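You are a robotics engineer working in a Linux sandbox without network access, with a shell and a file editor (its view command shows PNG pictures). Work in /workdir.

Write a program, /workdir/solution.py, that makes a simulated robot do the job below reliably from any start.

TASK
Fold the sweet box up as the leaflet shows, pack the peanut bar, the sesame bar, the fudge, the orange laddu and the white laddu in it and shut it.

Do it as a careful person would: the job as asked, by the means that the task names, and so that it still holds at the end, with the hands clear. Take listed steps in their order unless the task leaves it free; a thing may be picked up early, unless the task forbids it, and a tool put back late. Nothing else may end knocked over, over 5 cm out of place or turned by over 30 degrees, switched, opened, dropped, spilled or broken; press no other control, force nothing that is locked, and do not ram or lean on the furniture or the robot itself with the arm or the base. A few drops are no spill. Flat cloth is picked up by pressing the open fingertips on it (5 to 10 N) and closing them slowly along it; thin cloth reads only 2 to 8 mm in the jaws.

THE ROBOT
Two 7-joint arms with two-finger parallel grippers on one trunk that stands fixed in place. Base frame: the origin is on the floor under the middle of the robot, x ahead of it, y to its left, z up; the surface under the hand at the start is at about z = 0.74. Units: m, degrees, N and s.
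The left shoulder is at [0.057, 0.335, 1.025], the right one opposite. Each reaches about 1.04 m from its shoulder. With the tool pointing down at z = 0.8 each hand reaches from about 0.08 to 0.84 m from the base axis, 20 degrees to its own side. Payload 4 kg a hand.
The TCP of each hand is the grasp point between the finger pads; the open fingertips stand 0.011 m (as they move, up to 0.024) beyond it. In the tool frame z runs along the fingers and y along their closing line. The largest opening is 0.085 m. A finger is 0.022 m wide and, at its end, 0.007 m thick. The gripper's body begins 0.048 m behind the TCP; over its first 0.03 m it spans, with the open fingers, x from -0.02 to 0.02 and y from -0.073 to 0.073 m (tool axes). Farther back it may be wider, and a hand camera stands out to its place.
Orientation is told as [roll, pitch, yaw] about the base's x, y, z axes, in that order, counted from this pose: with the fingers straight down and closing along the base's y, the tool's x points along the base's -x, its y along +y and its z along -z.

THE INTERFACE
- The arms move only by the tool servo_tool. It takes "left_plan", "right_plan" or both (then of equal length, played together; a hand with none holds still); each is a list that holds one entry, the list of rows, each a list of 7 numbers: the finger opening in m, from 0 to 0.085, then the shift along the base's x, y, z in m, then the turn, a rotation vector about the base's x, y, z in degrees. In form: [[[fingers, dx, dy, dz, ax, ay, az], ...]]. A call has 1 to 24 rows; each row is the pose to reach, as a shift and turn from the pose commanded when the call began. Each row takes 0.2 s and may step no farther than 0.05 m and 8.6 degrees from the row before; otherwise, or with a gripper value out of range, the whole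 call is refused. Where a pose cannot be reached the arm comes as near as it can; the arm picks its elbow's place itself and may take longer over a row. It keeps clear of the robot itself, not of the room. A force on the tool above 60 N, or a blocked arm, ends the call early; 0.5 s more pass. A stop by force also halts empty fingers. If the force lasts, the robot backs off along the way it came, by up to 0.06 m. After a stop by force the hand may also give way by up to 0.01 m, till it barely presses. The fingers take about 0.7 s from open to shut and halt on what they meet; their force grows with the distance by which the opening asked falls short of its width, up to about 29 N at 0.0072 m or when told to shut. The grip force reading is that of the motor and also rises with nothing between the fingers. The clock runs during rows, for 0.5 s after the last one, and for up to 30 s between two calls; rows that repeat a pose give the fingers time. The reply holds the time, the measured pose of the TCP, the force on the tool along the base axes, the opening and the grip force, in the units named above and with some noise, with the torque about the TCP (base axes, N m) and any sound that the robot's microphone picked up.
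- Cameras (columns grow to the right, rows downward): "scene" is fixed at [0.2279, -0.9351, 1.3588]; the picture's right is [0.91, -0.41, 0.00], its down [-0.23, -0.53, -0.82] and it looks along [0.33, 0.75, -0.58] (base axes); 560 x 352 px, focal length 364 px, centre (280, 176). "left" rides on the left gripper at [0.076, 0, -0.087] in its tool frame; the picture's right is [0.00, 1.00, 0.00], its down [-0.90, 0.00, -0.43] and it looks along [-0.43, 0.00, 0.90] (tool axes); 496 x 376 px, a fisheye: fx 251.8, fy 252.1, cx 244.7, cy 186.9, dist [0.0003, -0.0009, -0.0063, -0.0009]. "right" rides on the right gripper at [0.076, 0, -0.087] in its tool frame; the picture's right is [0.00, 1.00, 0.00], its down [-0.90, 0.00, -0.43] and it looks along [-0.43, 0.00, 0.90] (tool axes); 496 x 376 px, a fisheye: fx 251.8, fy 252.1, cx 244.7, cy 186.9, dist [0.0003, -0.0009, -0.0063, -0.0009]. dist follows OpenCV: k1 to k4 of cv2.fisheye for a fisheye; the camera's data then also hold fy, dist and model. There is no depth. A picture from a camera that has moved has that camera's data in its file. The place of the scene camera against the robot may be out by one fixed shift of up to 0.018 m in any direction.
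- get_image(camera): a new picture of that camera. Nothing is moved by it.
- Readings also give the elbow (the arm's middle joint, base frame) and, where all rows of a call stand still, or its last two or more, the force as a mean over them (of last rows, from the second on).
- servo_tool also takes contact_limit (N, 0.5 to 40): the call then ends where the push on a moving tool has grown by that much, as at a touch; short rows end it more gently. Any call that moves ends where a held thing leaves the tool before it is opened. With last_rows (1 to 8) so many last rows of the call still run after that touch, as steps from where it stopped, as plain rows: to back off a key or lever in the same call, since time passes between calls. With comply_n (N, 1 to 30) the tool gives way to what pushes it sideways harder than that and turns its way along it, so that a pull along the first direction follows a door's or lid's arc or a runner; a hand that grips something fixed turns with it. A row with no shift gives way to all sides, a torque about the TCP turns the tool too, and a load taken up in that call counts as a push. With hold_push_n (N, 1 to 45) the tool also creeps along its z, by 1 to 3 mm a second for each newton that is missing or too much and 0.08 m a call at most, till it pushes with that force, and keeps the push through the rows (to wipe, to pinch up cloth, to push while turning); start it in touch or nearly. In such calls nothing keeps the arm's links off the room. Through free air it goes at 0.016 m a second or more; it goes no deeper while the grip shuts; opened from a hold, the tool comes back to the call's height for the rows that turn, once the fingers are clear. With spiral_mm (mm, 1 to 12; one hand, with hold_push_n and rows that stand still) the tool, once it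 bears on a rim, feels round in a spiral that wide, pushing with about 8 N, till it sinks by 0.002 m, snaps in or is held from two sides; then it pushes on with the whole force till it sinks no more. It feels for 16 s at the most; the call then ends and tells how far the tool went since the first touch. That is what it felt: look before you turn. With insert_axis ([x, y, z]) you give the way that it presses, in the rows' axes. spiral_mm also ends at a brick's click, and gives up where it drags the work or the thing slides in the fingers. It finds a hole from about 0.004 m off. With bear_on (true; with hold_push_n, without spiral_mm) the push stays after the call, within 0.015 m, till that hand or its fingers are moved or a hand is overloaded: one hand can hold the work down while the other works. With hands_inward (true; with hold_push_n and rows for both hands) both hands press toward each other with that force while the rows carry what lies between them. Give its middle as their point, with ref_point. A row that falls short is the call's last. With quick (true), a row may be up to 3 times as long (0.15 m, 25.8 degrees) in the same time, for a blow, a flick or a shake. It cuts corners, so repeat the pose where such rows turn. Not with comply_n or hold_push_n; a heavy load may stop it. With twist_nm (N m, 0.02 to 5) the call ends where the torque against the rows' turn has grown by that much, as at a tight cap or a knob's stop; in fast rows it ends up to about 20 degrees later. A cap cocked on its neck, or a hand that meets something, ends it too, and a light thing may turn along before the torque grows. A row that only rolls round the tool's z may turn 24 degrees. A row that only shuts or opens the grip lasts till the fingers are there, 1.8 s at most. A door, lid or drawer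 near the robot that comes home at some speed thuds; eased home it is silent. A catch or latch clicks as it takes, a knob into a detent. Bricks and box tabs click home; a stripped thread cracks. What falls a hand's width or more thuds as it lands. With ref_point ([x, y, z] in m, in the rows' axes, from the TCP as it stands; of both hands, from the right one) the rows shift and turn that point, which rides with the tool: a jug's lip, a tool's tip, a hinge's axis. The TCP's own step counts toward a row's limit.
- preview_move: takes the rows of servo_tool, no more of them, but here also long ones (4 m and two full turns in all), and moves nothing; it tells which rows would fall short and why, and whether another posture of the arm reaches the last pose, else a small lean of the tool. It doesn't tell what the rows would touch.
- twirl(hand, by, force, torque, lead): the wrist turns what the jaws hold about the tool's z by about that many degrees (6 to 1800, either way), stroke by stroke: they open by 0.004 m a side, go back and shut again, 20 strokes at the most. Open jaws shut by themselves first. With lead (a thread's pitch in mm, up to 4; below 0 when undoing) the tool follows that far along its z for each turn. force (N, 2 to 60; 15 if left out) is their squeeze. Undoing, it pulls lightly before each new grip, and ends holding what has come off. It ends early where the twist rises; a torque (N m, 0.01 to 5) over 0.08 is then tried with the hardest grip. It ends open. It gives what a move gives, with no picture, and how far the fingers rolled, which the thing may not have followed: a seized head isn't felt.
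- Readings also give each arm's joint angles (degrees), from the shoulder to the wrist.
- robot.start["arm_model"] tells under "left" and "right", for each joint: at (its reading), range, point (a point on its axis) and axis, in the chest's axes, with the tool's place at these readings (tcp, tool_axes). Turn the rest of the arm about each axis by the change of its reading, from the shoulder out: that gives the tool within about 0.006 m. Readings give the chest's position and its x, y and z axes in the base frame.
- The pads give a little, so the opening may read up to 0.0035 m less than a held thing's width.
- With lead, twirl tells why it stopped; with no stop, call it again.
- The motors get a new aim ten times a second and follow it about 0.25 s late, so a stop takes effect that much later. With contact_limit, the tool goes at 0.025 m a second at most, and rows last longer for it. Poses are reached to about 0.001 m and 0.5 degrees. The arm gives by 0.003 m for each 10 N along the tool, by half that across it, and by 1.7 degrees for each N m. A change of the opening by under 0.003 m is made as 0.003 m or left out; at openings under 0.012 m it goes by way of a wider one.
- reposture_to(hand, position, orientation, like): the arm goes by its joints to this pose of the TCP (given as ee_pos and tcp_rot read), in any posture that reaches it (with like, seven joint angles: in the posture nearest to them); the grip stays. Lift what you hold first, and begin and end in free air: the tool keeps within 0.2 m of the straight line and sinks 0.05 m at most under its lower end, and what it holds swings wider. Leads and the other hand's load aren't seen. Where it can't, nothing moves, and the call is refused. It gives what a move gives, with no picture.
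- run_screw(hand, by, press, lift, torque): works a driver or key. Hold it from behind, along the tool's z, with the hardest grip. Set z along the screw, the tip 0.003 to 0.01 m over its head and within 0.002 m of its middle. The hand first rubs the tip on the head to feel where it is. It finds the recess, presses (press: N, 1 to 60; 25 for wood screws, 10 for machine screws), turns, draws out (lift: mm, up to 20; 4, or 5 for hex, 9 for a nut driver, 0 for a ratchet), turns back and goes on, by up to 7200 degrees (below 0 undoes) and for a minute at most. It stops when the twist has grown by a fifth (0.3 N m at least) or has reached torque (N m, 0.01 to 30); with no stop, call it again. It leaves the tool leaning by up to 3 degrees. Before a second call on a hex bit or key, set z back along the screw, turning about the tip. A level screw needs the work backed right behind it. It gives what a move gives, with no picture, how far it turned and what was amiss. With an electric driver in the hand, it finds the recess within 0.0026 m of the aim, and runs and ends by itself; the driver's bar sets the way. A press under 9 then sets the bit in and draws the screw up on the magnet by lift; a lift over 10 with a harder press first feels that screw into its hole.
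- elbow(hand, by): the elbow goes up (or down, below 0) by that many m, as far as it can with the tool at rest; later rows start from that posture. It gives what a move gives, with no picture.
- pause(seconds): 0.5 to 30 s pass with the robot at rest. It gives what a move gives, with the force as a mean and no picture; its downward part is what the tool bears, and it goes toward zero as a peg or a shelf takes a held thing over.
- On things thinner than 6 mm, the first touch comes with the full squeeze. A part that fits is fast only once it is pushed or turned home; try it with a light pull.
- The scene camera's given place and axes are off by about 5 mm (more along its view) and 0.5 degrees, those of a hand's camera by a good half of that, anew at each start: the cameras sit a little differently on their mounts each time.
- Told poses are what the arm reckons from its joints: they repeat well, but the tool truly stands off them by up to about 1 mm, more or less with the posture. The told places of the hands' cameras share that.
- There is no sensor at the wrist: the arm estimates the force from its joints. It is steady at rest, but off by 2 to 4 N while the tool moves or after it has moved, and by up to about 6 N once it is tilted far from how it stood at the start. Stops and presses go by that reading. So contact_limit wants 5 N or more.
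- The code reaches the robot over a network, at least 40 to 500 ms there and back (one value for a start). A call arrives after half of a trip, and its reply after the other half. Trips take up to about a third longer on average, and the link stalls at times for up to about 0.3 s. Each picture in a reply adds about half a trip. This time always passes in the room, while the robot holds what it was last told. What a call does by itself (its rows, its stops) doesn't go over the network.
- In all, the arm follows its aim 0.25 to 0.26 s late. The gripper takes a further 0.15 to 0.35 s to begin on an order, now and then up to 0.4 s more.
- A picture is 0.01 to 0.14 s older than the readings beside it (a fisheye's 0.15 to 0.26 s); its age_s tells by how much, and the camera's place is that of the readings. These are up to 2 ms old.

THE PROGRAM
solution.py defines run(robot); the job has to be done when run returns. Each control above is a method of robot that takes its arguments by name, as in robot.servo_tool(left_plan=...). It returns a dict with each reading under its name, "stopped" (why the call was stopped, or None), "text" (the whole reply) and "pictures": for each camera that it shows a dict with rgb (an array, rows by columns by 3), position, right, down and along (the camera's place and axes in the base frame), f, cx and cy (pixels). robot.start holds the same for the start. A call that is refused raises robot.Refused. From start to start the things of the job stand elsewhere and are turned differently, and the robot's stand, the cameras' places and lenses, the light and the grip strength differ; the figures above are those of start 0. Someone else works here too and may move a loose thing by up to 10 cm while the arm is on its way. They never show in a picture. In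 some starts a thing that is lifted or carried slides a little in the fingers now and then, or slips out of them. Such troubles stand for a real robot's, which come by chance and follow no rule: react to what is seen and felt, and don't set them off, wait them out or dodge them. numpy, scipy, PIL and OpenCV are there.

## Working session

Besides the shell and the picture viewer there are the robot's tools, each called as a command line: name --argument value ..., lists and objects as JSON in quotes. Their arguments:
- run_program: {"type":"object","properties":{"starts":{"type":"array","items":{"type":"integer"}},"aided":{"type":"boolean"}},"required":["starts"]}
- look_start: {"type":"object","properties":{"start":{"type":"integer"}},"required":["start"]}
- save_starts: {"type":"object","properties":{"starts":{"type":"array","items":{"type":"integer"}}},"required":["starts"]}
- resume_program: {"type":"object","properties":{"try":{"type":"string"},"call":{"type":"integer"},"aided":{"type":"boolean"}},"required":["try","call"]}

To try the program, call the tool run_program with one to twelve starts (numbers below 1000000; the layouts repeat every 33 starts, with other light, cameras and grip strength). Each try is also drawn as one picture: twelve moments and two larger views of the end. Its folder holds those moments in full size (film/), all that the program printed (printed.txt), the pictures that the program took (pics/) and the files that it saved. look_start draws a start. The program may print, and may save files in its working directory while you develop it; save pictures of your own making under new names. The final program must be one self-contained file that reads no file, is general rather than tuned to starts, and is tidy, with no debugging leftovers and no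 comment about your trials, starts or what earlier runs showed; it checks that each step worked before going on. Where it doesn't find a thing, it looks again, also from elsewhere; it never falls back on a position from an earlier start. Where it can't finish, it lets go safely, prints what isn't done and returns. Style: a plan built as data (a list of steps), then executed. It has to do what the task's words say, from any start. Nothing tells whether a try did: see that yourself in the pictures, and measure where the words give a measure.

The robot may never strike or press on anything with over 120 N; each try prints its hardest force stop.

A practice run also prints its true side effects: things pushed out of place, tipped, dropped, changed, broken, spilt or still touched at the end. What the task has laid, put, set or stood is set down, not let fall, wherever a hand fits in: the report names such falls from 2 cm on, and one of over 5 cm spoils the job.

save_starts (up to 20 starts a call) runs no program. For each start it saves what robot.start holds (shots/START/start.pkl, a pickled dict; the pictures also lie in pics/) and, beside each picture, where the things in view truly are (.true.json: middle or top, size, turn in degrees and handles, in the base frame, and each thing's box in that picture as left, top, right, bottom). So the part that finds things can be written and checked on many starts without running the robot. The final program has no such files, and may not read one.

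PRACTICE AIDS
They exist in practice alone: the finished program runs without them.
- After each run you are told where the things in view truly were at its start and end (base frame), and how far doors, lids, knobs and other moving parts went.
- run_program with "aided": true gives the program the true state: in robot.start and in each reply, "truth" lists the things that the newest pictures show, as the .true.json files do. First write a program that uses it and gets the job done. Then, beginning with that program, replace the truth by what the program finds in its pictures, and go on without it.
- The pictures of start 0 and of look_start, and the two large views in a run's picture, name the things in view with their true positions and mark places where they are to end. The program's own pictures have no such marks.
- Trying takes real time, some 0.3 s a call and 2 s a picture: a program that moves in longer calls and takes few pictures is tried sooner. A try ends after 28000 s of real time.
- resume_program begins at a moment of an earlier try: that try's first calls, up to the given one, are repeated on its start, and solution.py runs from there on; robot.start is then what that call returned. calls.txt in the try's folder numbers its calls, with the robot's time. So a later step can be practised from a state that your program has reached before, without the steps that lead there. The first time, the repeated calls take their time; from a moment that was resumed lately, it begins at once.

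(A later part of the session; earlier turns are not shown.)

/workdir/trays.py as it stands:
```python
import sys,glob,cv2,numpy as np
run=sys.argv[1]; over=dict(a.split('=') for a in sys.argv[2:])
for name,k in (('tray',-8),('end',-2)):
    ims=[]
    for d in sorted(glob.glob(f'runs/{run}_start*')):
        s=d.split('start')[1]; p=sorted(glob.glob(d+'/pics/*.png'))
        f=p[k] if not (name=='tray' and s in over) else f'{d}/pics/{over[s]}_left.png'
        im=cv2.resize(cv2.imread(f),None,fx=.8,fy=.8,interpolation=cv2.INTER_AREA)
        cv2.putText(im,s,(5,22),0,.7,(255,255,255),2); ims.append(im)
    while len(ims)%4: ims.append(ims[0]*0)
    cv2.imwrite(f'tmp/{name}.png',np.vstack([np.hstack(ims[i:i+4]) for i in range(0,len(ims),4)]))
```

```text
truly, at the start (base frame, m): sweet box middle [0.649, -0.227, 0.741], turned -180.0 degrees; peanut bar middle [0.791, 0.273, 0.75], turned 2.0 degrees; sweet box inside top [0.649, -0.228, 0.743], turned -180.0 degrees; sesame bar middle [0.796, 0.085, 0.75], turned 179.0 degrees; fudge middle [0.968, 0.068, 0.751], turned -98.0 degrees; orange laddu middle [0.728, 0.105, 0.756], turned -65.0 degrees; white laddu middle [0.714, 0.24, 0.756], turned 57.0 degrees; sweet box right front ear middle [0.531, -0.105, 0.741], turned to -0.0 degrees (shut 90.0, open 0.0); sweet box right side middle [0.532, -0.227, 0.741], turned to 0.0 degrees (shut 90.0, open 0.0); sweet box front wall middle [0.648, -0.104, 0.741], turned to -0.0 degrees (shut 90.0, open 0.0); sweet box wall top middle [0.648, -0.075, 0.741], turned to -0.0 degrees (shut 90.0, open 0.0); sweet box inner wall middle [0.648, -0.047, 0.741], turned to 0.0 degrees (shut 90.0, open 0.0); sweet box right back ear middle [0.533, -0.349, 0.741], turned to 0.0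 degrees (shut 90.0, open 0.0); sweet box back wall middle [0.65, -0.349, 0.741], turned to -0.0 degrees (shut 90.0, open 0.0)
truly, at the end (base frame, m): sweet box inside top [0.587, -0.081, 0.743], turned 179.0 degrees; sweet box wall top middle [0.588, 0.014, 0.793], turned to 88.4 degrees (shut 90.0, open 0.0); sweet box front wall middle [0.588, 0.017, 0.767], turned to 89.4 degrees (shut 90.0, open 0.0); sweet box inner wall middle [0.588, 0.01, 0.768], turned to 90.8 degrees (shut 90.0, open 0.0); sweet box lid flap middle [0.588, 0.006, 0.768], turned to 86.4 degrees (shut 90.0, open 0.0); sweet box back wall middle [0.585, -0.177, 0.767], turned to 87.6 degrees (shut 90.0, open 0.0); sweet box lid middle [0.586, -0.087, 0.791], turned to 93.4 degrees (shut 90.0, open 0.0); sweet box right lid wing middle [0.501, -0.082, 0.771], turned to 93.7 degrees (shut 90.0, open 0.0); sweet box right side middle [0.495, -0.078, 0.767], turned to 89.4 degrees (shut 90.0, open 0.0); sweet box left lid wing middle [0.673, -0.085, 0.771], turned to 90.5 degrees (shut 90.0, open 0.0); sweet box left side middle [0.678, -0.081, 0.767], turned to 89.4 degrees (shut 90.0, open 0.0)
truly, parts that move: sweet box right front ear turns from 90 (shut) to 0 (open) degrees: -0 at the start, -78.9 to 134.5 on the way, 89.6 at the end; sweet box right side turns from 90 (shut) to 0 (open) degrees: 0 at the start, 0 to 161.4 on the way, 89.4 at the end; sweet box front wall turns from 90 (shut) to 0 (open) degrees: -0 at the start, -0 to 91.9 on the way, 89.4 at the end; sweet box wall top turns from 90 (shut) to 0 (open) degrees: -0 at the start, -0 to 91.1 on the way, 88.4 at the end; sweet box inner wall turns from 90 (shut) to 0 (open) degrees: 0 at the start, 0 to 120.7 on the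 way, 90.8 at the end; sweet box right back ear turns from 90 (shut) to 0 (open) degrees: 0 at the start, -78.9 to 172 on the way, 89.6 at the end; sweet box back wall turns from 90 (shut) to 0 (open) degrees: -0 at the start, -1.5 to 90.5 on the way, 87.6 at the end; sweet box right lid wing turns from 90 (shut) to 0 (open) degrees: 0 at the start, 0 to 172 on the way, 93.7 at the end
The box is folded, packed and shut.

start 225: the program ran to its end; ended at 706 s after 392 calls; force stops 0; side effects: none; picture: runs/110_start225/film.png
truly, at the start (base frame, m): sweet box middle [0.573, -0.265, 0.741], turned 179.0 degrees; peanut bar middle [0.648, 0.063, 0.75], turned 45.0 degrees; sweet box inside top [0.573, -0.267, 0.743], turned 179.0 degrees; sesame bar middle [0.775, -0.005, 0.75], turned 148.0 degrees; fudge middle [0.547, 0.063, 0.751], turned 117.0 degrees; orange laddu middle [0.558, 0.239, 0.756], turned 4.0 degrees; white laddu middle [0.826, 0.159, 0.756], turned -86.0 degrees; sweet box right side middle [0.455, -0.263, 0.741], turned to 0.0 degrees (shut 90.0, open 0.0); sweet box right back ear middle [0.453, -0.385, 0.741], turned to 0.0 degrees (shut 90.0, open 0.0); sweet box right front ear middle [0.458, -0.14, 0.741], turned to -0.0 degrees (shut 90.0, open 0.0); sweet box back wall middle [0.57, -0.388, 0.741], turned to -0.0 degrees (shut 90.0, open 0.0); sweet box front wall middle [0.575, -0.143, 0.741], turned to -0.0 degrees (shut 90.0, open 0.0); sweet box wall top middle [0.576, -0.114, 0.741], turned to -0.0 degrees (shut 90.0, open 0.0); sweet box inner wall middle [0.576, -0.086, 0.741], turned to 0.0 degrees (shut 90.0, open 0.0); sweet box left side middle [0.69, -0.268, 0.741], turned to 0.0 degrees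 (shut 90.0, open 0.0); sweet box right lid wing middle [0.46, -0.506, 0.741], turned to 0.0 degrees (shut 90.0, open 0.0)
truly, at the end (base frame, m): sweet box inside top [0.522, -0.154, 0.743], turned 179.0 degrees; sweet box wall top middle [0.523, -0.059, 0.793], turned to 89.9 degrees (shut 90.0, open 0.0); sweet box front wall middle [0.524, -0.056, 0.767], turned to 89.4 degrees (shut 90.0, open 0.0); sweet box lid flap middle [0.523, -0.067, 0.769], turned to 88.1 degrees (shut 90.0, open 0.0); sweet box inner wall middle [0.523, -0.063, 0.767], turned to 89.3 degrees (shut 90.0, open 0.0); sweet box back wall middle [0.52, -0.25, 0.767], turned to 88.8 degrees (shut 90.0, open 0.0); sweet box left front ear middle [0.586, -0.061, 0.767], turned to 89.6 degrees (shut 90.0, open 0.0); sweet box lid middle [0.521, -0.159, 0.791], turned to 91.8 degrees (shut 90.0, open 0.0); sweet box right lid wing middle [0.435, -0.154, 0.771], turned to 91.1 degrees (shut 90.0, open 0.0); sweet box right side middle [0.43, -0.151, 0.767], turned to 89.3 degrees (shut 90.0, open 0.0); sweet box left lid wing middle [0.608, -0.157, 0.771], turned to 90.1 degrees (shut 90.0, open 0.0); sweet box left side middle [0.613, -0.155, 0.767], turned to 89.3 degrees (shut 90.0, open 0.0); leaflet middle [0.924, -0.293, 0.873], turned -81.0 degrees
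truly, parts that move: sweet box right side turns from 90 (shut) to 0 (open) degrees: 0 at the start, 0 to 161.4 on the way, 89.3 at the end; sweet box right back ear turns from 90 (shut) to 0 (open) degrees: 0 at the start, -78.9 to 172 on the way, 89.7 at the end; sweet box right front ear turns from 90 (shut) to 0 (open) degrees: -0 at the start, -78.9 to 132.5 on the way, 89.6 at the end; sweet box back wall turns from 90 (shut) to 0 (open) degrees: -0 at the start, -1.1 to 90.5 on the way, 88.8 at the end; sweet box front wall turns from 90 (shut) to 0 (open) degrees: -0 at the start, -0 to 91.8 on the way, 89.4 at the end; sweet box wall top turns from 90 (shut) to 0 (open) degrees: -0 at the start, -0 to 92.4 on the way, 89.9 at the end; sweet box inner wall turns from 90 (shut) to 0 (open) degrees: 0 at the start, 0 to 120.9 on the way, 89.3 at the end; sweet box left side turns from 90 (shut) to 0 (open) degrees: 0 at the start, 0 to 161 on the way, 89.3 at the end
The box is folded, packed and shut.

start 226: the program ran to its end; ended at 764 s after 407 calls; force stops 0; side effects: none; picture: runs/110_start226/film.png
truly, at the start (base frame, m): sweet box middle [0.578, -0.043, 0.741], turned -175.0 degrees; peanut bar middle [0.718, 0.148, 0.75], turned 42.0 degrees; sweet box inside top [0.578, -0.045, 0.743], turned -175.0 degrees; sesame bar middle [0.894, 0.159, 0.75], turned -14.0 degrees; fudge middle [0.773, 0.291, 0.751], turned 177.0 degrees; orange laddu middle [0.611, 0.351, 0.756], turned -93.0 degrees; white laddu middle [0.564, 0.218, 0.756], turned 1.0 degrees; sweet box inner wall middle [0.561, 0.136, 0.741], turned to 0.0 degrees (shut 90.0, open 0.0); sweet box right back ear middle [0.473, -0.176, 0.741], turned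 to 0.0 degrees (shut 90.0, open 0.0); sweet box right side middle [0.462, -0.054, 0.741], turned to 0.0 degrees (shut 90.0, open 0.0); sweet box wall top middle [0.564, 0.107, 0.741], turned to -0.0 degrees (shut 90.0, open 0.0); sweet box back wall middle [0.59, -0.165, 0.741], turned to -0.0 degrees (shut 90.0, open 0.0); sweet box front wall middle [0.567, 0.078, 0.741], turned to -0.0 degrees (shut 90.0, open 0.0); sweet box right lid wing middle [0.495, -0.295, 0.741], turned to 0.0 degrees (shut 90.0, open 0.0); sweet box right front ear middle [0.45, 0.068, 0.741], turned to -0.0 degrees (shut 90.0, open 0.0); sweet box left front ear middle [0.683, 0.09, 0.741], turned to -0.0 degrees (shut 90.0, open 0.0)
truly, at the end (base frame, m): sweet box inside top [0.518, -0.156, 0.743], turned 179.0 degrees; sweet box wall top middle [0.52, -0.061, 0.793], turned to 89.9 degrees (shut 90.0, open 0.0); sweet box front wall middle [0.52, -0.057, 0.767], turned to 89.4 degrees (shut 90.0, open 0.0); sweet box inner wall middle [0.52, -0.064, 0.767], turned to 89.3 degrees (shut 90.0, open 0.0); sweet box lid flap middle [0.519, -0.069, 0.769], turned to 86.5 degrees (shut 90.0, open 0.0); sweet box back wall middle [0.516, -0.252, 0.767], turned to 87.6 degrees (shut 90.0, open 0.0); sweet box lid middle [0.518, -0.161, 0.791], turned to 93.2 degrees (shut 90.0, open 0.0); sweet box right side middle [0.426, -0.153, 0.767], turned to 89.4 degrees (shut 90.0, open 0.0); sweet box left lid wing middle [0.605, -0.16, 0.771], turned to 90.9 degrees (shut 90.0, open 0.0); sweet box left side middle [0.61, -0.156, 0.767], turned to 89.4 degrees (shut 90.0, open 0.0); leaflet middle [0.913, -0.148, 0.873], turned -104.0 degrees
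truly, parts that move: sweet box inner wall turns from 90 (shut) to 0 (open) degrees: 0 at the start, 0 to 116.7 on the way, 89.3 at the end; sweet box right back ear turns from 90 (shut) to 0 (open) degrees: 0 at the start, -78.9 to 172 on the way, 89.4 at the end; sweet box right side turns from 90 (shut) to 0 (open) degrees: 0 at the start, 0 to 161.5 on the way, 89.4 at the end; sweet box wall top turns from 90 (shut) to 0 (open) degrees: -0 at the start, -0 to 91.9 on the way, 89.9 at the end; sweet box back wall turns from 90 (shut) to 0 (open) degrees: -0 at the start, -1.2 to 90.5 on the way, 87.6 at the end; sweet box front wall turns from 90 (shut) to 0 (open) degrees: -0 at the start, -0 to 91.4 on the way, 89.4 at the end; sweet box right lid wing turns from 90 (shut) to 0 (open) degrees: 0 at the start, 0 to 167.8 on the way, 91.6 at the end; sweet box right front ear turns from 90 (shut) to 0 (open) degrees: -0 at the start, -78.9 to 133.5 on the way, 89.6 at the end
The box is folded, packed and shut.
```

```bash
cd /workdir && cmp solution.py tmp/solution_109.py && cmp solution.py runs/110_start226/solution.py && echo identical && grep -n "^import\|^from" solution.py && python3 trays.py 110 && python3 -c "
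import cv2,numpy as np
im=np.hstack([cv2.imread('tmp/tray.png'),cv2.imread('tmp/end.png')]); cv2.imwrite('tmp/tray_s.png',cv2.resize(im,None,fx=.48,fy=.48,interpolation=cv2.INTER_AREA))"
```

```text
identical
10:import itertools
11:import re
12:from collections import namedtuple
13:from contextlib import suppress
15:import cv2
16:import numpy as np
17:from scipy.optimize import least_squares
18:from scipy.spatial.transform import Rotation
```

View /workdir/tmp/tray_s.png

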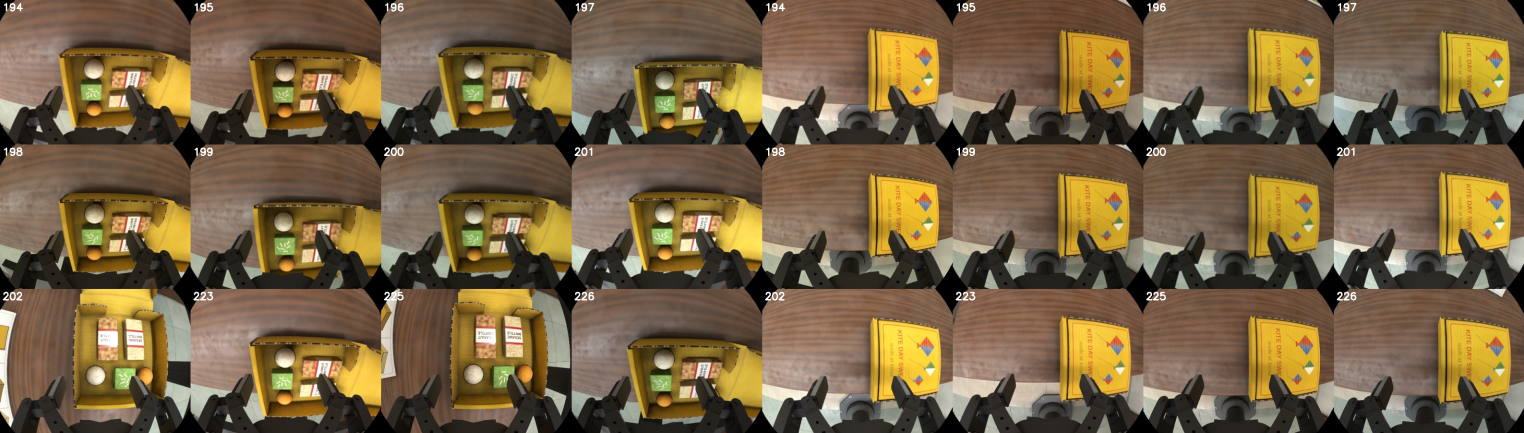

